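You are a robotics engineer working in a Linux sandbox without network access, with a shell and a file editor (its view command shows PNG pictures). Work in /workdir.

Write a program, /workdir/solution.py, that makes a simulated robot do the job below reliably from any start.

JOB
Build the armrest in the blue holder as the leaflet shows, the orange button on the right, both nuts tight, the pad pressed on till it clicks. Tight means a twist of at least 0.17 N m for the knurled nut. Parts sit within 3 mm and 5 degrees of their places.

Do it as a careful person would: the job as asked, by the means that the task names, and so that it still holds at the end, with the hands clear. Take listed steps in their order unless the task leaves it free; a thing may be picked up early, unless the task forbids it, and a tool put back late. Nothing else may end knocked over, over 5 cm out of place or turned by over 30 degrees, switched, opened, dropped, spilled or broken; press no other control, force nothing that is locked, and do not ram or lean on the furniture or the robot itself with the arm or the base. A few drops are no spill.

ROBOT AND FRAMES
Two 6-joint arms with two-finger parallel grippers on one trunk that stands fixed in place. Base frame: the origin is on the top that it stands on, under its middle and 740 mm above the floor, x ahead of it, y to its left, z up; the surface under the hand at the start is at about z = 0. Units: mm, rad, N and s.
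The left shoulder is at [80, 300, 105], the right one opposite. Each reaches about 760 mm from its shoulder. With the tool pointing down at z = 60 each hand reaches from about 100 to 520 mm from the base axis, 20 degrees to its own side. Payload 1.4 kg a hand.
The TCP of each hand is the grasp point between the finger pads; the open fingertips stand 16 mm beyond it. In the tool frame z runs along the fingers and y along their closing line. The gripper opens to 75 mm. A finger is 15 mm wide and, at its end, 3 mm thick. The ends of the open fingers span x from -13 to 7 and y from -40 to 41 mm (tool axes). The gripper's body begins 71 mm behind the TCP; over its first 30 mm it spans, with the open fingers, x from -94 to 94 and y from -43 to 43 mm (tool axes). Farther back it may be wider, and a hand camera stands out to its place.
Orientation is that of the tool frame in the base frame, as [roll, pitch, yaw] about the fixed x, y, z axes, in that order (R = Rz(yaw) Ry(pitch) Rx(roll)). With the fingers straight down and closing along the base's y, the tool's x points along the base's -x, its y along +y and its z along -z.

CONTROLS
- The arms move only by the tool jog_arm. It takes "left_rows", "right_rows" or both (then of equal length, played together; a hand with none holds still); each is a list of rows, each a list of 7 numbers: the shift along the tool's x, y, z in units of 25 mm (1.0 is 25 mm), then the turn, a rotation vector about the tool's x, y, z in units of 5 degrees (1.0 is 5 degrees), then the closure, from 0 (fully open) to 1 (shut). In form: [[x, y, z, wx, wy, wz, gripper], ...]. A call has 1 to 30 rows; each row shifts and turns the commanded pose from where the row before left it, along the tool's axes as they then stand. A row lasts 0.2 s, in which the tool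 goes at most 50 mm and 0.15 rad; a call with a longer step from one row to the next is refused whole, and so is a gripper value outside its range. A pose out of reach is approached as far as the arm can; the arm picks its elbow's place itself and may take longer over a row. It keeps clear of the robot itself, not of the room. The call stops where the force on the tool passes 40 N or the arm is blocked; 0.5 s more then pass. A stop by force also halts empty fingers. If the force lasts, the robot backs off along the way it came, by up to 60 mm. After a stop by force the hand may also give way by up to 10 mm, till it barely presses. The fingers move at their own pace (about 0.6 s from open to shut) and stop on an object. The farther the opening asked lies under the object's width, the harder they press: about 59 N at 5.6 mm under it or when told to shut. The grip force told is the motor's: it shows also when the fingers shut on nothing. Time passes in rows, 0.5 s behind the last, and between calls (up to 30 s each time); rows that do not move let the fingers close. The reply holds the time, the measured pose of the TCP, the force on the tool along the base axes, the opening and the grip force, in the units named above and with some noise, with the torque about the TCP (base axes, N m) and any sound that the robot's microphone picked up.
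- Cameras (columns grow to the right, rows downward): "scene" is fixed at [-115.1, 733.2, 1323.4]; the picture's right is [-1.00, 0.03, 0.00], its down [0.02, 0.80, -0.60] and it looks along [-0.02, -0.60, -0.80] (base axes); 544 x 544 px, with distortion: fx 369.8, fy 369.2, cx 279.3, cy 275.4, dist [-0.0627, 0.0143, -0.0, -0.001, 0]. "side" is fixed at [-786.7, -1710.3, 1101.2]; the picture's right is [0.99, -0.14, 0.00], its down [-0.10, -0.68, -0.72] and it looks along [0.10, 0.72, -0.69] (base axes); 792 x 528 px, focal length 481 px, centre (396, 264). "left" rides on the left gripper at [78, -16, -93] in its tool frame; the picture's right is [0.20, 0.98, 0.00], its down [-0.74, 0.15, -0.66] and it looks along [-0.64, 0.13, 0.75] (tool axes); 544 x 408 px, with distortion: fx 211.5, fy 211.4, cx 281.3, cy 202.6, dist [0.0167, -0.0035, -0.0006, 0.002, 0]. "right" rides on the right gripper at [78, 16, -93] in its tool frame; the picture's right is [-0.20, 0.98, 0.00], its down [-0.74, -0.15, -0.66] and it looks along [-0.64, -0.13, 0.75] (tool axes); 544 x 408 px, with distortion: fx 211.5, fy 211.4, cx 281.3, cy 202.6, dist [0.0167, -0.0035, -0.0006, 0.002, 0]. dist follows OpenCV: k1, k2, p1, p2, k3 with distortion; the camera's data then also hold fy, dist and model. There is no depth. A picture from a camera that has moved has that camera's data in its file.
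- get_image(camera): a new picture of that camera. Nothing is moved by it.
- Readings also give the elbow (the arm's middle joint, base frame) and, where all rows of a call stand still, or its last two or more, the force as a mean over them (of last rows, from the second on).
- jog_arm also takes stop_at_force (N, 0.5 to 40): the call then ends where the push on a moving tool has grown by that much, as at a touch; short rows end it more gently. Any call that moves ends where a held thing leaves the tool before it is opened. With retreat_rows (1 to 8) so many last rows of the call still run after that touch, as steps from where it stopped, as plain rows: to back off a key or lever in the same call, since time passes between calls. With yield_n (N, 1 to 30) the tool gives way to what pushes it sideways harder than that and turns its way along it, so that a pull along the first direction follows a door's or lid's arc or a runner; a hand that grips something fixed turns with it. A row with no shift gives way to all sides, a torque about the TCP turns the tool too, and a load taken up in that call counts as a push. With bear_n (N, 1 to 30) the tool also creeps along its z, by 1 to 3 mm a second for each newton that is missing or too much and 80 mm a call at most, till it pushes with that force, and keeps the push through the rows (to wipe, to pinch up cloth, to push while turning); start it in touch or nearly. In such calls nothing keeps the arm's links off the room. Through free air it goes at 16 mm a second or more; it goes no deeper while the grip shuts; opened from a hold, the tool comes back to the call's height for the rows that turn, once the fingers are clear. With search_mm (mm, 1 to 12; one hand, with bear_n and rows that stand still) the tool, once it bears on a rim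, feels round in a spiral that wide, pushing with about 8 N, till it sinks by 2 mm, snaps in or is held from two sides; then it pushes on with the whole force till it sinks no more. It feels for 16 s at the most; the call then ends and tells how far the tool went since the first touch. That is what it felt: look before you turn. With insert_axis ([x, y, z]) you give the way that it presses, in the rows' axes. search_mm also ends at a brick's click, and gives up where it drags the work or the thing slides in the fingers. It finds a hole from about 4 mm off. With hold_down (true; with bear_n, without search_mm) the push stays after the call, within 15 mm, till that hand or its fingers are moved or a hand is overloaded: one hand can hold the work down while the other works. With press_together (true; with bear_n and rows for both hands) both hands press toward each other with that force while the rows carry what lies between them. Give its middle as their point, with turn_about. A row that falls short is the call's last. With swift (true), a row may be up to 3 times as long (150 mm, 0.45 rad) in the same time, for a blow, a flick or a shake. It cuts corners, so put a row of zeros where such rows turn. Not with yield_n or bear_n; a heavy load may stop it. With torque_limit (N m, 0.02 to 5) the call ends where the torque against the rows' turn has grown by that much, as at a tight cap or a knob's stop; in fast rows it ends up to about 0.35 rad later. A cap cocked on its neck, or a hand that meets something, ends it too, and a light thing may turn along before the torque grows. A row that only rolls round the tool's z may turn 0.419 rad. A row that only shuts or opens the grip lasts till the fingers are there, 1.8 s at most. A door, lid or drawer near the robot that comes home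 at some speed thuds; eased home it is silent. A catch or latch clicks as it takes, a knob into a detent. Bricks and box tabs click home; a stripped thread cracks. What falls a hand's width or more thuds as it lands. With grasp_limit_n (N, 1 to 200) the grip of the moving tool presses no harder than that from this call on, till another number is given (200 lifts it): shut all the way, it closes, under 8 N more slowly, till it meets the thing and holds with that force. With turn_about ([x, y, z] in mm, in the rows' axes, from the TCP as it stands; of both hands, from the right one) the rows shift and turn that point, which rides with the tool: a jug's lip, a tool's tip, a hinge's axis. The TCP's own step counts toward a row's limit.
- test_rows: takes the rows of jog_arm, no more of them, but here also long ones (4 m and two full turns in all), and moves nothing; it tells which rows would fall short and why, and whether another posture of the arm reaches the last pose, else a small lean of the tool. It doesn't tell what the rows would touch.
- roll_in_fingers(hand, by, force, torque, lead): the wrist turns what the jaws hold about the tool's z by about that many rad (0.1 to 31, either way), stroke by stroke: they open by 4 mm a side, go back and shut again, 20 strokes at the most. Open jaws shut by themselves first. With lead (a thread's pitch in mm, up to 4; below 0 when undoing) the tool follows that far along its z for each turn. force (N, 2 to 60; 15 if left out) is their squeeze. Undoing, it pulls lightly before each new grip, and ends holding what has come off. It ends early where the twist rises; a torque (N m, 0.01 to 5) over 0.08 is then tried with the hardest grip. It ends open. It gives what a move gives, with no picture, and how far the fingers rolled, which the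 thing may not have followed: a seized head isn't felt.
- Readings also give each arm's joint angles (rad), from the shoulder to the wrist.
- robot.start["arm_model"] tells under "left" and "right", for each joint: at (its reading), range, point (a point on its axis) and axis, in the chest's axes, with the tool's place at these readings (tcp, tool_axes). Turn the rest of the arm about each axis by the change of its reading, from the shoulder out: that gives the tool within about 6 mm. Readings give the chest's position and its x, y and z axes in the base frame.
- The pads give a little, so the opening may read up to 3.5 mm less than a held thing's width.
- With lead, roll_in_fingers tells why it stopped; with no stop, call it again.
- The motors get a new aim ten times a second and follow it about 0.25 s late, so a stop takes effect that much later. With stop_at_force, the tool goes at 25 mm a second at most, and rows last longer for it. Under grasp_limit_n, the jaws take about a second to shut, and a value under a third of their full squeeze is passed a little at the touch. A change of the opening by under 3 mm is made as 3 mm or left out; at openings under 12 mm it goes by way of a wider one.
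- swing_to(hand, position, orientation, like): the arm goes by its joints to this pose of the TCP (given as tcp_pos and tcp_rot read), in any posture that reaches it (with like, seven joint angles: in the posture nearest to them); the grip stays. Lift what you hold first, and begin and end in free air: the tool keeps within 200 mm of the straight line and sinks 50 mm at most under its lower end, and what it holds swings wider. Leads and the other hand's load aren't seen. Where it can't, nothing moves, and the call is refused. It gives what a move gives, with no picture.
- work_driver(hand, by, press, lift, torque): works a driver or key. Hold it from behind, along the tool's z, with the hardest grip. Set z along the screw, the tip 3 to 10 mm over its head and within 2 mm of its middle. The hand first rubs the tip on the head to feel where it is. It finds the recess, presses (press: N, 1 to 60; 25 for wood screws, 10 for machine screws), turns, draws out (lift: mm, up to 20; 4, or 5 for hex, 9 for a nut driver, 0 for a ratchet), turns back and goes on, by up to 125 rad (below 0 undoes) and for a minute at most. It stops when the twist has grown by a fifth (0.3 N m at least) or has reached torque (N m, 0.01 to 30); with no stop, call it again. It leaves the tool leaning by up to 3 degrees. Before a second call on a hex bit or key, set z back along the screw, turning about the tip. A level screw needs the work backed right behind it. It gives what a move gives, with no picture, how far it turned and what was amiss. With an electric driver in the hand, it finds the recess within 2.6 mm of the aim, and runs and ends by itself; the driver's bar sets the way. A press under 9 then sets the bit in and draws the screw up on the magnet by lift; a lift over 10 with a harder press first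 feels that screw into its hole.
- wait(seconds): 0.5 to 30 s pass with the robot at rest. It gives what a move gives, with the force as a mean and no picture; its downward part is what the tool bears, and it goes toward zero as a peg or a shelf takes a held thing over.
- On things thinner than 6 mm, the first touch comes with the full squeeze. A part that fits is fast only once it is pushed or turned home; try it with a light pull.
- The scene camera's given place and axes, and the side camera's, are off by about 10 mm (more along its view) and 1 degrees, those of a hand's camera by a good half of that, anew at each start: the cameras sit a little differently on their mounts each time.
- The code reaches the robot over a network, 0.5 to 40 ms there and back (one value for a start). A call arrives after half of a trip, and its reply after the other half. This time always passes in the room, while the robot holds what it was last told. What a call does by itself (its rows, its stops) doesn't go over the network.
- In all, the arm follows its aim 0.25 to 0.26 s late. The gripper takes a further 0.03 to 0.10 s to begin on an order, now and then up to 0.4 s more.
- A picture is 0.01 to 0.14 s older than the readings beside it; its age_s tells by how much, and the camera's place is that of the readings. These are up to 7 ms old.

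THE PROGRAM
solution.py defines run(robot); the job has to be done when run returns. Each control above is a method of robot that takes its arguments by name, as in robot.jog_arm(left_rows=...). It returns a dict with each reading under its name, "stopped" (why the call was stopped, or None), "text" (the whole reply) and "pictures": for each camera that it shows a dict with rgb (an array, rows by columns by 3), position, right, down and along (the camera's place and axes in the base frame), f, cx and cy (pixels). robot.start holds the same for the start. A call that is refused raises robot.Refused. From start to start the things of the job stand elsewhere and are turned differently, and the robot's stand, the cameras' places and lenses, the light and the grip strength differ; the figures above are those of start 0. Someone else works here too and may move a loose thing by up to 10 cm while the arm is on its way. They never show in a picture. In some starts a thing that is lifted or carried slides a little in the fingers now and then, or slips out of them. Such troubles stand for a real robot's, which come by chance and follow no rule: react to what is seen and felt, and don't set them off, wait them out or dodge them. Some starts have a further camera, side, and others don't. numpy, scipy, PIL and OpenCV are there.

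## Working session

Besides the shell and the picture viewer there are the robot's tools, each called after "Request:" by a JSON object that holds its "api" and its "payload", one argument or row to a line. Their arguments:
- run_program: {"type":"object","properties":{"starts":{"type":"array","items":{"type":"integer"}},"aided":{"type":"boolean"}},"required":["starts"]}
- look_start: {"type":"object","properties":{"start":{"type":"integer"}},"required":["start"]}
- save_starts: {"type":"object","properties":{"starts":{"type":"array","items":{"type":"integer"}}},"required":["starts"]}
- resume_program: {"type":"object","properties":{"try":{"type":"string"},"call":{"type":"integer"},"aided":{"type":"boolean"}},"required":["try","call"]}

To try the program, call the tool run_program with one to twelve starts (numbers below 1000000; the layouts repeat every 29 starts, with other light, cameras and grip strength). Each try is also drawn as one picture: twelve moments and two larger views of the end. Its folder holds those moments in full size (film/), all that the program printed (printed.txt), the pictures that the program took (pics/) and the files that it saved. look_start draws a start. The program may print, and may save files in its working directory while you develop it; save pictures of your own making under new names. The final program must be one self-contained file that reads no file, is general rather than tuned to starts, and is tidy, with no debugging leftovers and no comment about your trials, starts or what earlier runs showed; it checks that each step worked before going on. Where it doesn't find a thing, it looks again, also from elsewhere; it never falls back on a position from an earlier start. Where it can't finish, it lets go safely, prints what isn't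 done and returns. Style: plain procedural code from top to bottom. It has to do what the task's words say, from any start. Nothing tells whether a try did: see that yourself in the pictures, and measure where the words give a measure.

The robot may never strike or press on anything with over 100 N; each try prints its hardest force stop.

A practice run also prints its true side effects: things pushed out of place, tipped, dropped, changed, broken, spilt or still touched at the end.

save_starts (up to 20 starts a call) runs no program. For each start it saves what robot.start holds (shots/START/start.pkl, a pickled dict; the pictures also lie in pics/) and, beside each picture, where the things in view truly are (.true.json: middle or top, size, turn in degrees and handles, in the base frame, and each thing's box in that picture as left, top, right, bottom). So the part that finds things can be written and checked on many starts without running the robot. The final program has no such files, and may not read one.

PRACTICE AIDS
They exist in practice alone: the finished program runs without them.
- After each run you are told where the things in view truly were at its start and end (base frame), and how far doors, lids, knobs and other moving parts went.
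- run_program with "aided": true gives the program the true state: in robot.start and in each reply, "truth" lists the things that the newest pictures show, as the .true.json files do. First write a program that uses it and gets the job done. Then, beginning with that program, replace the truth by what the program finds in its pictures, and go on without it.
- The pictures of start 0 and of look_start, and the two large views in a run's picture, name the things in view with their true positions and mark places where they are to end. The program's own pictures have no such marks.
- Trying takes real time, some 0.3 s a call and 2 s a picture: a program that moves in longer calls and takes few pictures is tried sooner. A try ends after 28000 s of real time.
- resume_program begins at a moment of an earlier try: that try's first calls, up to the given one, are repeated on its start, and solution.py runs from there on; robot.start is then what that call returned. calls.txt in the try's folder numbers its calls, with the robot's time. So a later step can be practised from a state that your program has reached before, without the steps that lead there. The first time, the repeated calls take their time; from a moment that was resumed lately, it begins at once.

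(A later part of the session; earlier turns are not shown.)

Request:
{"api": "run_program", "payload": {
  "starts": [59,60,61,63,64,65,66,67,68,69,70,72]
}}

```text
start 59: the program ran to its end; ended at 126 s after 74 calls; force stops 0; side effects: none; picture: runs/029_start59/film.png
truly, at the start (base frame, mm): arm bracket middle [228.0, 346.0, 83.0], turned 124.0 degrees; guide sleeve middle [259.0, 172.0, 20.0], turned 137.0 degrees; arm column middle [442.0, 8.0, 68.0], turned -101.0 degrees; height button middle [282.0, -87.0, 19.0], turned -18.0 degrees; head cover middle [345.0, -235.0, 13.0], turned -100.0 degrees; arm pad middle [449.0, -210.0, 16.0], turned -95.0 degrees; column stand middle [366.0, 300.0, 16.0], turned -90.0 degrees; fittings board middle [256.0, -230.0, 6.0], turned -90.0 degrees; leaflet middle [607.0, -246.0, 133.0], turned -91.0 degrees
truly, at the end (base frame, mm): arm bracket middle [228.0, 346.0, 83.0], turned 124.0 degrees; guide sleeve middle [259.0, 172.0, 20.0], turned 137.0 degrees; arm column middle [442.0, 8.0, 68.0], turned -101.0 degrees; height button middle [282.0, -87.0, 19.0], turned -18.0 degrees; button spring middle [275.0, 103.0, 6.0], turned 84.0 degrees; head cover middle [345.0, -235.0, 13.0], turned -100.0 degrees; knurled nut middle [165.0, -157.0, 6.0], turned -122.0 degrees; knurled nut middle [165.0, -273.0, 6.0], turned -65.0 degrees; arm pad middle [449.0, -210.0, 16.0], turned -95.0 degrees; fittings board middle [256.0, -230.0, 6.0], turned -90.0 degrees; column stand middle [366.0, 300.0, 16.0], turned -90.0 degrees; leaflet middle [607.0, -246.0, 133.0], turned -91.0 degrees
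lea 0.51; hol 0.67; pad 0.84; col 0.75; cov 0.78; boa 0.69; sta 0.72; bra 0.76; but 0.67; sle 0.79; fir 0.78; sec 0.83; spr 0.60;
== checkpoint survey call 74 t 125.3 cpu 101

start 60: the program ran to its end; ended at 128 s after 74 calls; force stops 0; side effects: none; picture: runs/029_start60/film.png
truly, at the start (base frame, mm): arm bracket middle [142.0, 99.0, 83.0], turned 84.0 degrees; guide sleeve middle [214.0, -6.0, 20.0], turned -132.0 degrees; arm column middle [227.0, 330.0, 18.0], turned -83.0 degrees; height button middle [346.0, -211.0, 19.0], turned -42.0 degrees; head cover middle [432.0, 52.0, 13.0], turned 74.0 degrees; arm pad middle [412.0, -389.0, 16.0], turned -96.0 degrees; column stand middle [346.0, 246.0, 16.0], turned -52.0 degrees; leaflet middle [592.0, -404.0, 133.0], turned -94.0 degrees; fittings board middle [202.0, -211.0, 6.0], turned -90.0 degrees
truly, at the end (base frame, mm): arm bracket middle [142.0, 99.0, 83.0], turned 84.0 degrees; guide sleeve middle [214.0, -6.0, 20.0], turned -132.0 degrees; arm column middle [227.0, 330.0, 18.0], turned -83.0 degrees; height button middle [346.0, -211.0, 19.0], turned -42.0 degrees; button spring middle [361.0, -45.0, 5.0], turned -92.0 degrees; head cover middle [432.0, 52.0, 13.0], turned 74.0 degrees; knurled nut middle [228.0, -411.0, 6.0], turned -46.0 degrees; knurled nut middle [190.0, -309.0, 14.0], turned -164.0 degrees; arm pad middle [412.0, -389.0, 16.0], turned -96.0 degrees; fittings board middle [202.0, -211.0, 6.0], turned -90.0 degrees; column stand middle [346.0, 246.0, 16.0], turned -52.0 degrees; leaflet middle [592.0, -404.0, 133.0], turned -94.0 degrees
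lea 0.58; hol 0.58; pad 0.80; col 0.67 t86; cov 0.76; boa 0.70; sta 0.65; bra 0.69; but 0.58; sle 0.68; fir 0.78; sec 0.75; spr 0.48 t90;
== checkpoint survey call 74 t 127.2 cpu 102

start 61: the program did not end by itself; ended at 41 s after 30 calls; force stops 0; side effects: none; picture: runs/029_start61/film.png
truly, at the start (base frame, mm): arm bracket middle [495.0, 296.0, 83.0], turned 73.0 degrees; guide sleeve middle [301.0, 334.0, 20.0], turned 15.0 degrees; arm column middle [192.0, 390.0, 68.0], turned 94.0 degrees; height button middle [168.0, 136.0, 19.0], turned -43.0 degrees; head cover middle [338.0, -115.0, 13.0], turned -94.0 degrees; knurled nut middle [163.0, 11.0, 6.0], turned 129.0 degrees; knurled nut middle [276.0, -98.0, 14.0], turned 158.0 degrees; arm pad middle [440.0, -57.0, 16.0], turned -85.0 degrees; column stand middle [366.0, 500.0, 16.0], turned -90.0 degrees; fittings board middle [256.0, -30.0, 6.0], turned -90.0 degrees; leaflet middle [608.0, 24.0, 133.0], turned -91.0 degrees
truly, at the end (base frame, mm): arm bracket middle [495.0, 296.0, 83.0], turned 73.0 degrees; guide sleeve middle [301.0, 334.0, 20.0], turned 15.0 degrees; arm column middle [192.0, 390.0, 68.0], turned 94.0 degrees; height button middle [168.0, 136.0, 19.0], turned -43.0 degrees; button spring middle [351.0, 62.0, 6.0], turned -22.0 degrees; head cover middle [338.0, -115.0, 13.0], turned -94.0 degrees; knurled nut middle [163.0, 11.0, 6.0], turned 129.0 degrees; knurled nut middle [276.0, -98.0, 14.0], turned 158.0 degrees; arm pad middle [440.0, -57.0, 16.0], turned -85.0 degrees; column stand middle [366.0, 500.0, 16.0], turned -90.0 degrees

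start 63: the simulator could not run this start; take another

start 64: the program ran to its end; ended at 158 s after 76 calls; force stops 0; side effects: none; picture: runs/029_start64/film.png
truly, at the start (base frame, mm): arm bracket middle [538.0, 230.0, 83.0], turned -78.0 degrees; guide sleeve middle [349.0, 368.0, 20.0], turned -161.0 degrees; arm column middle [173.0, 483.0, 68.0], turned 65.0 degrees; height button middle [172.0, 122.0, 27.0], turned -38.0 degrees; head cover middle [333.0, -47.0, 13.0], turned -83.0 degrees; knurled nut middle [187.0, 9.0, 12.0], turned -50.0 degrees; knurled nut middle [271.0, -218.0, 6.0], turned -99.0 degrees; arm pad middle [437.0, -66.0, 16.0], turned -93.0 degrees; column stand middle [366.0, 500.0, 16.0], turned -90.0 degrees; leaflet middle [604.0, -71.0, 133.0], turned -92.0 degrees; fittings board middle [189.0, 57.0, 6.0], turned -55.0 degrees
truly, at the end (base frame, mm): arm bracket middle [538.0, 230.0, 83.0], turned -78.0 degrees; guide sleeve middle [349.0, 368.0, 20.0], turned -161.0 degrees; arm column middle [173.0, 483.0, 68.0], turned 65.0 degrees; height button middle [172.0, 122.0, 27.0], turned -38.0 degrees; head cover middle [333.0, -47.0, 13.0], turned -83.0 degrees; knurled nut middle [187.0, 9.0, 12.0], turned -50.0 degrees; knurled nut middle [271.0, -218.0, 6.0], turned -99.0 degrees; arm pad middle [437.0, -66.0, 16.0], turned -93.0 degrees; fittings board middle [189.0, 57.0, 6.0], turned -55.0 degrees; leaflet middle [604.0, -71.0, 133.0], turned -92.0 degrees; column stand middle [366.0, 500.0, 16.0], turned -90.0 degrees
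lea 0.60; hol 0.68; pad 0.85; col 0.74; cov 0.80; boa 0.76; sta 0.66; bra 0.72; but 0.71; sle 0.75; fir 0.84; sec 0.79L t41; spr 0.68;
== checkpoint survey call 76 t 157.7 cpu 95

start 65: the simulator could not run this start; take another

start 66: the program ran to its end; ended at 165 s after 75 calls; force stops 0; side effects: none; picture: runs/029_start66/film.png
truly, at the start (base frame, mm): arm bracket middle [156.0, -37.0, 83.0], turned 148.0 degrees; guide sleeve middle [474.0, 173.0, 20.0], turned -83.0 degrees; arm column middle [448.0, 362.0, 68.0], turned -83.0 degrees; height button middle [245.0, -162.0, 27.0], turned -26.0 degrees; head cover middle [344.0, -253.0, 13.0], turned -90.0 degrees; knurled nut middle [285.0, -265.0, 11.0], turned 173.0 degrees; knurled nut middle [303.0, -439.0, 6.0], turned 4.0 degrees; arm pad middle [424.0, -224.0, 16.0], turned -96.0 degrees; column stand middle [360.0, 377.0, 16.0], turned -114.0 degrees; leaflet middle [588.0, -300.0, 133.0], turned -92.0 degrees; fittings board middle [255.0, -224.0, 6.0], turned -91.0 degrees
truly, at the end (base frame, mm): arm bracket middle [156.0, -37.0, 83.0], turned 148.0 degrees; guide sleeve middle [474.0, 173.0, 20.0], turned -83.0 degrees; arm column middle [448.0, 362.0, 68.0], turned -83.0 degrees; height button middle [245.0, -162.0, 27.0], turned -26.0 degrees; button spring middle [157.0, -204.0, 6.0], turned -130.0 degrees; head cover middle [344.0, -253.0, 13.0], turned -90.0 degrees; knurled nut middle [285.0, -265.0, 11.0], turned 173.0 degrees; knurled nut middle [303.0, -439.0, 6.0], turned 4.0 degrees; arm pad middle [424.0, -224.0, 16.0], turned -96.0 degrees; fittings board middle [255.0, -224.0, 6.0], turned -91.0 degrees; column stand middle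 [360.0, 377.0, 16.0], turned -114.0 degrees; leaflet middle [588.0, -300.0, 133.0], turned -92.0 degrees
lea 0.47; hol 0.66; pad 0.87; col 0.74; cov 0.82; boa 0.71; sta 0.71; bra 0.76; but 0.67; sle 0.74; fir 0.82; sec 0.76L t38; spr 0.58;
== checkpoint survey call 75 t 165.2 cpu 101

start 67: the program ran to its end; ended at 408 s after 176 calls; force stops 0; side effects: none; picture: runs/029_start67/film.png
truly, at the start (base frame, mm): arm bracket middle [153.0, 136.0, 83.0], turned 14.0 degrees; guide sleeve middle [451.0, 199.0, 20.0], turned -125.0 degrees; arm column middle [468.0, 293.0, 68.0], turned 171.0 degrees; height button middle [328.0, 3.0, 19.0], turned -137.0 degrees; head cover middle [337.0, -162.0, 13.0], turned 100.0 degrees; knurled nut middle [239.0, -45.0, 6.0], turned -31.0 degrees; arm pad middle [431.0, -140.0, 16.0], turned -92.0 degrees; column stand middle [366.0, 400.0, 16.0], turned -90.0 degrees; leaflet middle [605.0, -134.0, 133.0], turned -86.0 degrees; fittings board middle [124.0, -82.0, 6.0], turned -75.0 degrees
truly, at the end (base frame, mm): arm bracket middle [153.0, 136.0, 83.0], turned 14.0 degrees; guide sleeve middle [451.0, 199.0, 20.0], turned -125.0 degrees; arm column middle [468.0, 293.0, 68.0], turned 171.0 degrees; height button middle [328.0, 3.0, 19.0], turned -137.0 degrees; button spring middle [132.0, -149.0, 14.0], turned 176.0 degrees; head cover middle [337.0, -162.0, 13.0], turned 100.0 degrees; knurled nut middle [239.0, -45.0, 6.0], turned -31.0 degrees; knurled nut middle [265.0, -257.0, 6.0], turned -87.0 degrees; arm pad middle [431.0, -140.0, 16.0], turned -92.0 degrees; leaflet middle [605.0, -134.0, 133.0], turned -86.0 degrees; column stand middle [366.0, 400.0, 16.0], turned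 -90.0 degrees
Traceback (most recent call last):
  File "solution.py", line 1737, in run
    summary(survey())
            ~~~~~~^^
  File "solution.py", line 1367, in survey
    raise Trouble("not found: " + ", ".join(name for name in KINDS if name not in state.things))
<run_path>.Trouble: not found: spring

start 68: the simulator could not run this start; take another

start 69: the program ran to its end; ended at 117 s after 74 calls; force stops 0; side effects: none; picture: runs/029_start69/film.png
truly, at the start (base frame, mm): arm bracket middle [243.0, 259.0, 83.0], turned 164.0 degrees; guide sleeve middle [125.0, 4.0, 20.0], turned 30.0 degrees; arm column middle [585.0, 395.0, 18.0], turned 128.0 degrees; height button middle [99.0, -54.0, 19.0], turned 100.0 degrees; head cover middle [340.0, -240.0, 13.0], turned -89.0 degrees; arm pad middle [423.0, -187.0, 16.0], turned -92.0 degrees; column stand middle [470.0, 244.0, 16.0], turned -63.0 degrees; fittings board middle [260.0, -230.0, 6.0], turned -87.0 degrees; leaflet middle [600.0, -209.0, 133.0], turned -88.0 degrees
truly, at the end (base frame, mm): arm bracket middle [243.0, 259.0, 83.0], turned 164.0 degrees; guide sleeve middle [125.0, 4.0, 20.0], turned 30.0 degrees; arm column middle [585.0, 395.0, 18.0], turned 128.0 degrees; height button middle [99.0, -54.0, 19.0], turned 100.0 degrees; button spring middle [233.0, -80.0, 6.0], turned -26.0 degrees; head cover middle [340.0, -240.0, 13.0], turned -89.0 degrees; arm pad middle [423.0, -187.0, 16.0], turned -92.0 degrees; fittings board middle [260.0, -230.0, 6.0], turned -87.0 degrees; column stand middle [470.0, 244.0, 16.0], turned -63.0 degrees; leaflet middle [600.0, -209.0, 133.0], turned -88.0 degrees
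lea 0.66; hol 0.70; pad 0.88L; col 0.82 t86; cov 0.85; boa 0.71; sta 0.73; bra 0.78; but 0.74; sle 0.79; fir 0.78L t39; sec 0.57; spr 0.65;
== checkpoint survey call 74 t 117.2 cpu 105

start 70: the simulator could not run this start; take another

start 72: the simulator could not run this start; take another
```

```bash
cd /workdir; wc -l src/*.py dev/*.py; cat dev/build.py
```

```text
   166 src/a_geo.py
    85 src/b_shapes.py
    65 src/c_parts.py
   289 src/d_arm.py
   336 src/e_see.py
   167 src/f_find.py
   107 src/g_plan.py
    55 src/h_steer.py
   103 src/h_z_look.py
   173 src/i_handle.py
    72 src/j_nuts.py
   104 dev/b.py
    71 dev/base0.py
    15 dev/build.py
    12 dev/calls.py
    13 dev/cam.py
    22 dev/carve.py
    33 dev/carve2.py
    30 dev/dims.py
    38 dev/feas.py
    51 dev/fitdims.py
    51 dev/fitfinger.py
    68 dev/fitk.py
    17 dev/k0.py
    33 dev/kin.py
    25 dev/lay.py
    48 dev/lib.py
    14 dev/mont.py
    35 dev/replay.py
    76 dev/sfm.py
     5 dev/show.py
    19 dev/showclose.py
  1618 dev/sol.py
   665 dev/sol2.py
    49 dev/spy.py
    17 dev/sv.py
    15 dev/t.py
    21 dev/t2.py
    16 dev/t3.py
    13 dev/truth.py
    52 dev/x_close.py
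    24 dev/x_fine.py
    56 dev/x_nut.py
    51 dev/x_nut2.py
    41 dev/x_nut3.py
    26 dev/x_pad.py
    36 dev/x_phys.py
    16 dev/x_survey.py
    17 dev/zoom.py
  5131 total
"""build.py [extra dev files...] [ck=path] [NAME=value]: concatenates src/*.py (+ dev files) into solution.py and dev/sol.py"""
import sys,glob,os,pickle
os.chdir('/workdir')
src=''.join(open(f).read() for f in sorted(glob.glob('src/*.py')))
open('dev/sol.py','w').write(src)
args=sys.argv[1:]
if args==['final']: open('solution.py','w').write(src)
elif args:
    extra='\n\nRESUME = None\n'
    for a in args:
        if a.startswith('ck='):
            b=open(a[3:],'rb').read(); extra+=f'RESUME = {b!r}\n'; print('resume call',pickle.loads(b)[0])
        elif '=' in a: extra+=a+'\n'
    extra+=''.join('\n\n'+open('dev/'+f).read() for f in args if '=' not in f)
    open('solution.py','w').write(src+extra)
```

```bash
cd /workdir; cat src/a_geo.py src/b_shapes.py src/c_parts.py
```

```text
"""Builds the armrest in the blue holder, step by step as the leaflet shows.

The hand cameras calibrate the arms and find the parts by matching edge models.
Every part is then picked up, measured in the fingers and guided onto its seat.
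Units are mm, rad, N and s; poses are 4 x 4 matrices in the base frame.
"""
import itertools
from types import SimpleNamespace

import cv2
import numpy as np
from scipy.sparse.csgraph import dijkstra
from scipy.spatial import ConvexHull
from scipy.spatial.transform import Rotation

DEG = np.pi / 180
UP = np.array([0., 0., 1.])
HANDS = ("left", "right")
OTHER = {"left": "right", "right": "left"}

state = SimpleNamespace(robot=None, reading=None, arms={}, things={}, shots=[], rng=np.random.default_rng(0))


class Trouble(Exception):
    """A step did not go as planned."""


# ---------------------------------------------------------------- geometry

def turn(axis, angle):
    """Rotation matrices about the x (0), y (1) or z (2) axis."""
    angle = np.asarray(angle, float)
    i, j = (axis + 1) % 3, (axis + 2) % 3
    R = np.zeros(angle.shape + (3, 3))
    R[..., axis, axis] = 1
    R[..., i, i] = R[..., j, j] = np.cos(angle)
    R[..., j, i] = np.sin(angle)
    R[..., i, j] = -R[..., j, i]
    return R


def frame(p=(0, 0, 0), R=np.eye(3)):
    p = np.asarray(p, float)
    T = np.zeros(np.broadcast_shapes(p.shape[:-1], R.shape[:-2]) + (4, 4))
    T[..., :3, :3], T[..., :3, 3], T[..., 3, 3] = R, p, 1
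    return T


def inverse(T):
    R = np.swapaxes(T[..., :3, :3], -1, -2)
    return frame(-(R @ T[..., :3, 3:])[..., 0], R)


def carry(T, points):
    return np.asarray(points, float) @ np.swapaxes(T[..., :3, :3], -1, -2) + (
        T[..., None, :3, 3] if T.ndim > 2 else T[:3, 3])


def shifted(T, by):
    return frame(T[..., :3, 3] + by, T[..., :3, :3])


def nudged(T, d):
    """T shifted by d[:3] and turned by d[3:] about its own origin, both along the base axes."""
    return frame(T[:3, 3] + d[:3], Rotation.from_rotvec(d[3:]).as_matrix() @ T[:3, :3])


def gap(A, B):
    """The nudge that takes pose A to pose B."""
    return np.r_[B[:3, 3] - A[:3, 3], Rotation.from_matrix(B[:3, :3] @ A[:3, :3].T).as_rotvec()]


def unit(v):
    return v / np.maximum(np.linalg.norm(v, axis=-1, keepdims=True), 1e-9)


def norm(v):
    return np.linalg.norm(v, axis=-1)


def heading(T):
    return np.arctan2(T[1, 0], T[0, 0])


def pointing(yaw, lean, roll=0.):
    """Tool axes: fingers down, leaned towards the direction yaw, then rolled about themselves."""
    return turn(2, yaw) @ turn(1, np.pi - np.asarray(lean)) @ turn(2, roll)


# ---------------------------------------------------------------- arm kinematics

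MIRROR = {"left": -1, "right": 1}
FOOT = {"left": np.array([60., 300., 105.]), "right": np.array([60., -300., 105.])}
UPPER_ARM, FOREARM, WRIST, TOOL = 264., np.array([-60., 0., 245.]), 74., np.array([44., 0., 166.35])
LOWEST = np.array([-2.4, -1.3, .35, -1.5, .3, -2.0])
HIGHEST = np.array([2.4, 2.0, 2.85, 1.5, 2.84, 2.0])
LINK_MASS = (0., 1.47, .98, .47, .4, .7)

# What the readings leave out: joint offsets, sag under load, gear slack, and the seats of the camera and the arm.
OFFSET, SAG, SLACK, MOUNT, SEAT = (slice(i, i + 6) for i in range(0, 30, 6))
USUAL_ERRORS = np.r_[np.zeros(6), 0, .0009, .0005, .0085, .017, 0, -.0025, -.0008, -.0004, -.001, -.0014, -.0012, np.zeros(12)]
ERROR_SPREAD = np.r_[np.full(6, .04), 1e-5, .001, .002, .004, .005, 1e-5, np.full(6, .0006),
                     7, 5, 7, .007, .007, .007, 8, 5, 5, .015, .015, 1e-5]


def foot_of(hand, as_read):
    """Where the arm is mounted, as the robot's readings take it or as the cameras have found it."""
    return frame(FOOT[hand]) if as_read else nudged(frame(FOOT[hand]), state.arms[hand].errors[SEAT])


def linkage(hand, q, as_read=False):
    """A point on each joint's axis, the axes and the tool pose, for one or many sets of joint angles."""
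    s, q, foot = MIRROR[hand], np.asarray(q, float), foot_of(hand, as_read)
    R = foot[:3, :3] @ turn(2, s * q[..., 0])
    swing_axis, pitch_axis, shoulder = s * R[..., 2], R[..., 1], foot[:3, 3] + 20 * R[..., 0]
    R = R @ turn(1, q[..., 1])
    elbow = shoulder + UPPER_ARM * R[..., 2]
    R = R @ turn(1, q[..., 2])
    wrist = elbow + R @ FOREARM
    R = R @ turn(1, q[..., 3])
    centre, swivel_axis = wrist + WRIST * R[..., 2], s * R[..., 0]
    R = R @ turn(0, s * (q[..., 4] - np.pi / 2)) @ turn(2, s * q[..., 5])
    points = np.stack([foot[:3, 3] + 0 * shoulder, shoulder, elbow, wrist, centre, centre], -2)
    axes = np.stack([swing_axis, pitch_axis, pitch_axis, pitch_axis, swivel_axis, s * R[..., 2]], -2)
    return points, axes, frame(centre + R @ TOOL, R)


def solve_joints(hand, T, as_read=False):
    """Joint angles for one or many tool poses; NaN where the arm is too short."""
    T = inverse(foot_of(hand, as_read)) @ T
    s, R = MIRROR[hand], T[..., :3, :3]
    w = T[..., :3, 3] - R @ TOOL
    swing = np.arctan2(w[..., 1], w[..., 0])
    M = turn(2, -swing) @ R
    pitch = (np.arctan2(M[..., 0, 2], M[..., 2, 2]) + 1) % (2 * np.pi) - 1
    r, z = norm(w[..., :2]) - 20 - WRIST * np.sin(pitch), w[..., 2] - WRIST * np.cos(pitch)
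    length = norm(FOREARM)
    cosine = (r * r + z * z - UPPER_ARM ** 2 - length ** 2) / (2 * UPPER_ARM * length)
    bend = np.arccos(np.where(abs(cosine) <= 1, cosine, np.nan))
    shoulder = np.arctan2(r, z) - np.arctan2(length * np.sin(bend), UPPER_ARM + length * np.cos(bend))
    elbow = bend - np.arctan2(FOREARM[0], FOREARM[2])
    return np.stack([s * swing, shoulder, elbow, pitch - shoulder - elbow,
                     np.pi / 2 - s * np.arcsin(np.clip(M[..., 1, 2], -1, 1)),
                     s * np.arctan2(M[..., 1, 0], M[..., 1, 1])], -1)


def jacobian(hand, q, point):
    """How a point on the tool shifts and turns with each joint (6 x 6)."""
    points, axes, _ = linkage(hand, q)
    return np.c_[np.cross(axes, point - points), axes].T


def load_torque(hand, q, burden):
    """The torque (N m) on each joint from a burden: a mass (kg) times its place [x, y, z, 1] in the tool frame."""
    points, axes, T = linkage(hand, q)
    return (np.cross((T @ burden)[..., None, :3] - burden[3] * points, -9.81e-3 * UP) * axes).sum(-1)


def own_weight(hand, q, burden):
    """The torque (N m) that the weight of the arm and of its burden puts on each joint."""
    points, axes, T = linkage(hand, q)
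    middles = (points + np.roll(points, -1, -2)) / 2
    middles[..., 5, :] = points[..., 5, :] + 80 * T[..., :3, 2]
    mass = np.array(LINK_MASS)[:, None]
    beyond = np.flip(np.cumsum(np.flip(mass * middles, -2), -2), -2) - np.cumsum(mass[::-1], 0)[::-1] * points
    return (np.cross(beyond, -9.81e-3 * UP) * axes).sum(-1) + load_torque(hand, q, burden)


# ---------------------------------------------------------------- shapes

def block(x, y, z):
    """Corners of a box; a single number stands for a width that is centred on zero."""
    spans = [(-s / 2, s / 2) if np.isscalar(s) else s for s in (x, y, z)]
    return np.array(list(itertools.product(*spans)), float)


def circle(x, y, z, diameter, sides=20):
    a = np.arange(sides) * 2 * np.pi / sides
    return np.c_[x + diameter / 2 * np.cos(a), y + diameter / 2 * np.sin(a), z + 0 * a]


def peg(x, y, *levels):
    """Corners of an upright round piece, given as (height, diameter) levels."""
    return np.vstack([circle(x, y, z, diameter) for z, diameter in levels])


def oblong(x, y, z):
    return block(x, y, (z, z))[[0, 4, 6, 2]]


def rounded(x, y, z, radius):
    """Corners of a box from height zero to z whose edges are all rounded."""
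    a, b = (angles.ravel() for angles in np.meshgrid(*[np.arange(4) * np.pi / 6] * 2))
    bulge = np.unique(np.c_[np.cos(a) * np.cos(b), np.cos(a) * np.sin(b), np.sin(a)].round(6), axis=0)
    return np.vstack([corner + np.sign(corner) * (bulge - 1) * radius for corner in block(x, y, z)]) + UP * z / 2


def tube(x, y, z, radius):
    """Corners of a box from height zero to z whose upright edges are rounded."""
    corners = rounded(x, y, z, radius)
    return np.c_[corners[:, :2], np.where(corners[:, 2] > z / 2, z, 0)][abs(abs(corners[:, 2] - z / 2) - z / 2 + radius) < .01]


def bevelled(x, y, z, bevel):
    """Corners of a box whose top edges are cut off."""
    return np.vstack([block(x, y, (z[0], z[1] - bevel)), oblong(np.add(x, (bevel, -bevel)), np.add(y, (bevel, -bevel)), z[1])])


def facets(corners):
    """The planes of a convex piece and its edges, each with the normals of the faces on both sides."""
    hull = ConvexHull(corners)
    edges = []
    for i, (triangle, neighbours) in enumerate(zip(hull.simplices, hull.neighbors)):
        for k, j in enumerate(neighbours):
            if i < j and hull.equations[i, :3] @ hull.equations[j, :3] < .999:
                edges.append((*corners[np.delete(triangle, k)], hull.equations[i, :3], hull.equations[j, :3]))
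    return np.unique(hull.equations.round(4), axis=0), edges


def depth(pieces, points):
    """How far the points lie outside the nearest convex piece (below zero: inside)."""
    return np.min([(points @ planes[:, :3].T + planes[:, 3]).max(-1) for planes in pieces], 0)


def shape(*pieces, rims=(), spacing=5., edges_above=-np.inf, tilts=(), leans=(), centre=None, coiled=False, tinted_below=np.inf, deck=0., **traits):
    """A solid of convex pieces, with points along its edges and along the rims of its holes."""
    solids, edges = zip(*map(facets, pieces))
    edges = sum(edges, [])
    for rim, side in rims:
        edges += [(a, b, side, side) for a, b in zip(rim, np.roll(rim, 1, 0))]
    rows = []
    for a, b, n1, n2 in edges:
        count = max(1, round(norm(b - a) / spacing))
        rows += [(a + (b - a) * (i + .5) / count, unit(b - a), n1, n2, np.full(3, norm(b - a) / count))
                 for i in range(count)]
    at, along, n1, n2, length = np.array(rows).transpose(1, 0, 2)
    on_rim = (n1 == n2).all(1)
    angles = (np.arange(8)[:, None, None] + .5) * np.pi / 4
    buried = (depth(solids, at + .4 * (np.cos(angles) * n1 + np.sin(angles) * np.cross(along, n1))) < 0).sum(0)
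    sharp = on_rim | ((n1 * n2).sum(1) < .82)
    keep = (on_rim | np.where(sharp, (buried != 4) & (buried < 8), buried <= 4)) & (at[:, 2] > edges_above)
    corners = np.vstack(pieces)
    middle = (corners.min(0) + corners.max(0)) / 2
    outline = np.vstack([corners, at[keep]])
    outline = outline[np.unique((outline / 12).round(), axis=0, return_index=True)[1]]
    rests = [turn(axis, angle * DEG) for axis, angle in [(0, 0), *tilts, *leans]]
    rests = [frame(-np.r_[(R @ middle)[:2], (corners @ R[2]).min()], R) for R in rests]
    return SimpleNamespace(pieces=solids, rests=rests[:1 + len(tilts)], leans=rests[1 + len(tilts):], centre=middle if centre is None else np.array(centre, float),
                            corners=corners, middle=middle, reach=norm(corners - middle).max(), outline=outline,
                           at=at[keep], along=along[keep], n1=n1[keep], n2=n2[keep], sharp=sharp[keep] & (not coiled), coiled=coiled, tinted_below=tinted_below, deck=deck,
                           length=length[keep, 0], **traits)


# ---------------------------------------------------------------- the things on the table

def site(point, axis, width, bite, dislike=0.):
    """A place to grip: the fingers close along that axis, and the point lies bite mm beyond the TCP."""
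    return SimpleNamespace(point=np.array(point, float), axis=axis, width=width, bite=bite, dislike=dislike)


STUD_X, BUTTON_X, HEAD_TOP, STUD_TOP = 75., 47., 101., 135.
ROUND = 24
SHAPES = {
    "holder": shape(block((-26.5, 134), 95, (0, 11.7)), bevelled((-20, -4), (-41, 41), (11.7, 42), 2),
                    *[bevelled((-4, 30), y, (11.7, 42), 2) for y in ((25.7, 41), (-41, -25.7))],
                    *[peg(x, 0, (11.7, 7.8), (23.3, 7.8), (26, 4.4)) for x in (60, 100)],
                    *[block((43, 66.5), y, (0, 7.8)) for y in ((47.5, 70), (-70, -47.5))], spins=1, deck=11.7),
    "bracket": shape(block((3, 120), 50, (0, 6)), block(6, 50, (0, 48)),
                     np.vstack([block(6, 40, (48, 163)), oblong(2.5, 36.5, 165)]),
                     rims=[(circle(x, 0, 6, 9.5), UP) for x in (60, 100)], spins=1, mass=.55, tinted_below=10, centre=(28, 0, 44), tilts=[(0, 90), (0, -90), (1, -90)],
                     sites=[site((0, 0, z), 0, 6, 2) for z in (75, 110, 145)]),
    "sleeve": shape(rounded(54, 24, 40, 2), spacing=4, spins=2, mass=.04, tilts=[(0, 90), (1, 90)],
                    rims=[(oblong(40.7, 6.6, z), side * UP) for z, side in ((40, 1), (0, -1))],
                    sites=[site((x, 0, 22), 1, 24, 5, abs(x) / 50) for x in (-10, 0, 10)] + [site((0, 0, 22), 0, 54, 8, .3)]),
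    "column": shape(tube(56, 26, 95, 3), block(176, 40, (95, HEAD_TOP)),
                    *[peg(x, 0, (HEAD_TOP, 13.8), (121, 13.8)) for x in (STUD_X, -STUD_X)],
                    *[peg(x, 0, (121, 5.5), (133.7, 5.5), (STUD_TOP, 4)) for x in (STUD_X, -STUD_X)],
                    rims=[(circle(BUTTON_X, 0, z, 21.3), side * UP) for z, side in ((HEAD_TOP, 1), (95, -1))],
                    spins=1, mass=.15, centre=(0, 0, 65), tilts=[(0, 85.7), (0, -85.7)],
                    sites=[site((0, 0, 98), 1, 40, 3, .3)] + [site((0, 0, z), axis, width, bite, abs(z - 65) / 40)
                           for z in (45, 65) for axis, width, bite in ((1, 26, 4), (0, 56, 7))]),
    "button": shape(peg(0, 0, (0, 14), (2.8, 20), (22, 20)), peg(0, 0, (22, 28), (30, 28)),
                    peg(0, 0, (30, 6), (35.3, 6), (37.2, 3.8)), spacing=3, spins=ROUND, mass=.015,
                    tilts=[(0, 78.5), (0, 162)],
                    sites=[site((0, 0, 27), 1, 28, 11)]),
    "spring": shape(peg(0, 0, (0, 10.8), (11.5, 10.8)), spacing=1.5, spins=ROUND, mass=.002, coiled=True, tilts=[(0, 90)],
                    sites=[site((0, 0, 8.5), 1, 10.8, 12.5)]),
    "cover": shape(block(183, 47, (0, 26)), rims=[(circle(x, 0, 26, 7.6), UP) for x in (STUD_X, -STUD_X)],
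                   spins=2, mass=.06, tilts=[(0, 90)], sites=[site((0, 0, 15), 1, 47, 6)]),
    "nut": shape(peg(0, 0, (0, 21.8), (11, 21.8)), spacing=3, spins=ROUND, mass=.02, tilts=[(0, 90)], leans=[(0, 36)],
                 rims=[(circle(0, 0, z, 6.5), side * UP) for z, side in ((11, 1), (0, -1))],
                 sites=[site((0, 0, 7.5), 1, 21.8, 11.5)]),
    "pad": shape(rounded(215, 58, 31, 4.7), spins=2, mass=.1, tilts=[(0, 90)], sites=[site((0, 0, 17), 1, 58, 6)]),
    "stand": shape(block(120, 70, (0, 11.7)), block(38.5, 5, (11.7, 31)), spins=2, deck=11.7),
    "board": shape(block(210, 50, (0, 8)), spins=2, deck=8.),
    "leaflet": shape(np.vstack([block((-96, 96), 420, (0, 4)), oblong((57, 61), 420, 258)]), spacing=10, spins=1),
    "wall": shape(block((0, 50), 3000, (0, 900)), spacing=500),
}
KINDS = {name: name.split()[-1] for name in ("leaflet", "holder", "pad", "column", "cover", "button", "sleeve", "board", "stand",
                                             "bracket", "first nut", "second nut", "spring")}

# Brightness, redness and yellowness against the table's, as logarithms, and how much each of them varies.
COLOURS = {
    "table": ((-.05, 0, 0), (.2, .017, .03)),
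    "holder": ((-.52, -.29, -.44), (.35, .06, .08)),
    "bracket": ((.16, -.095, -.175), (.45, .028, .048)),
    "sleeve": ((.1, -.072, -.108), (.4, .027, .045)),
    "column": ((-.97, -.085, -.175), (.3, .045, .075)),
    "button": ((-.35, .32, .47), (.45, .09, .17)),
    "spring": ((0, -.08, -.15), (.35, .03, .055)),
    "cover": ((-.05, -.124, -.245), (.28, .02, .035)),
    "nut": ((-.42, .1, .56), (.4, .05, .18)),
    "pad": ((-.84, -.11, -.22), (.28, .03, .045)),
    "stand": ((-.05, .052, .14), (.24, .02, .042)),
    "board": ((.1, .035, .106), (.2, .018, .042)),
}
```

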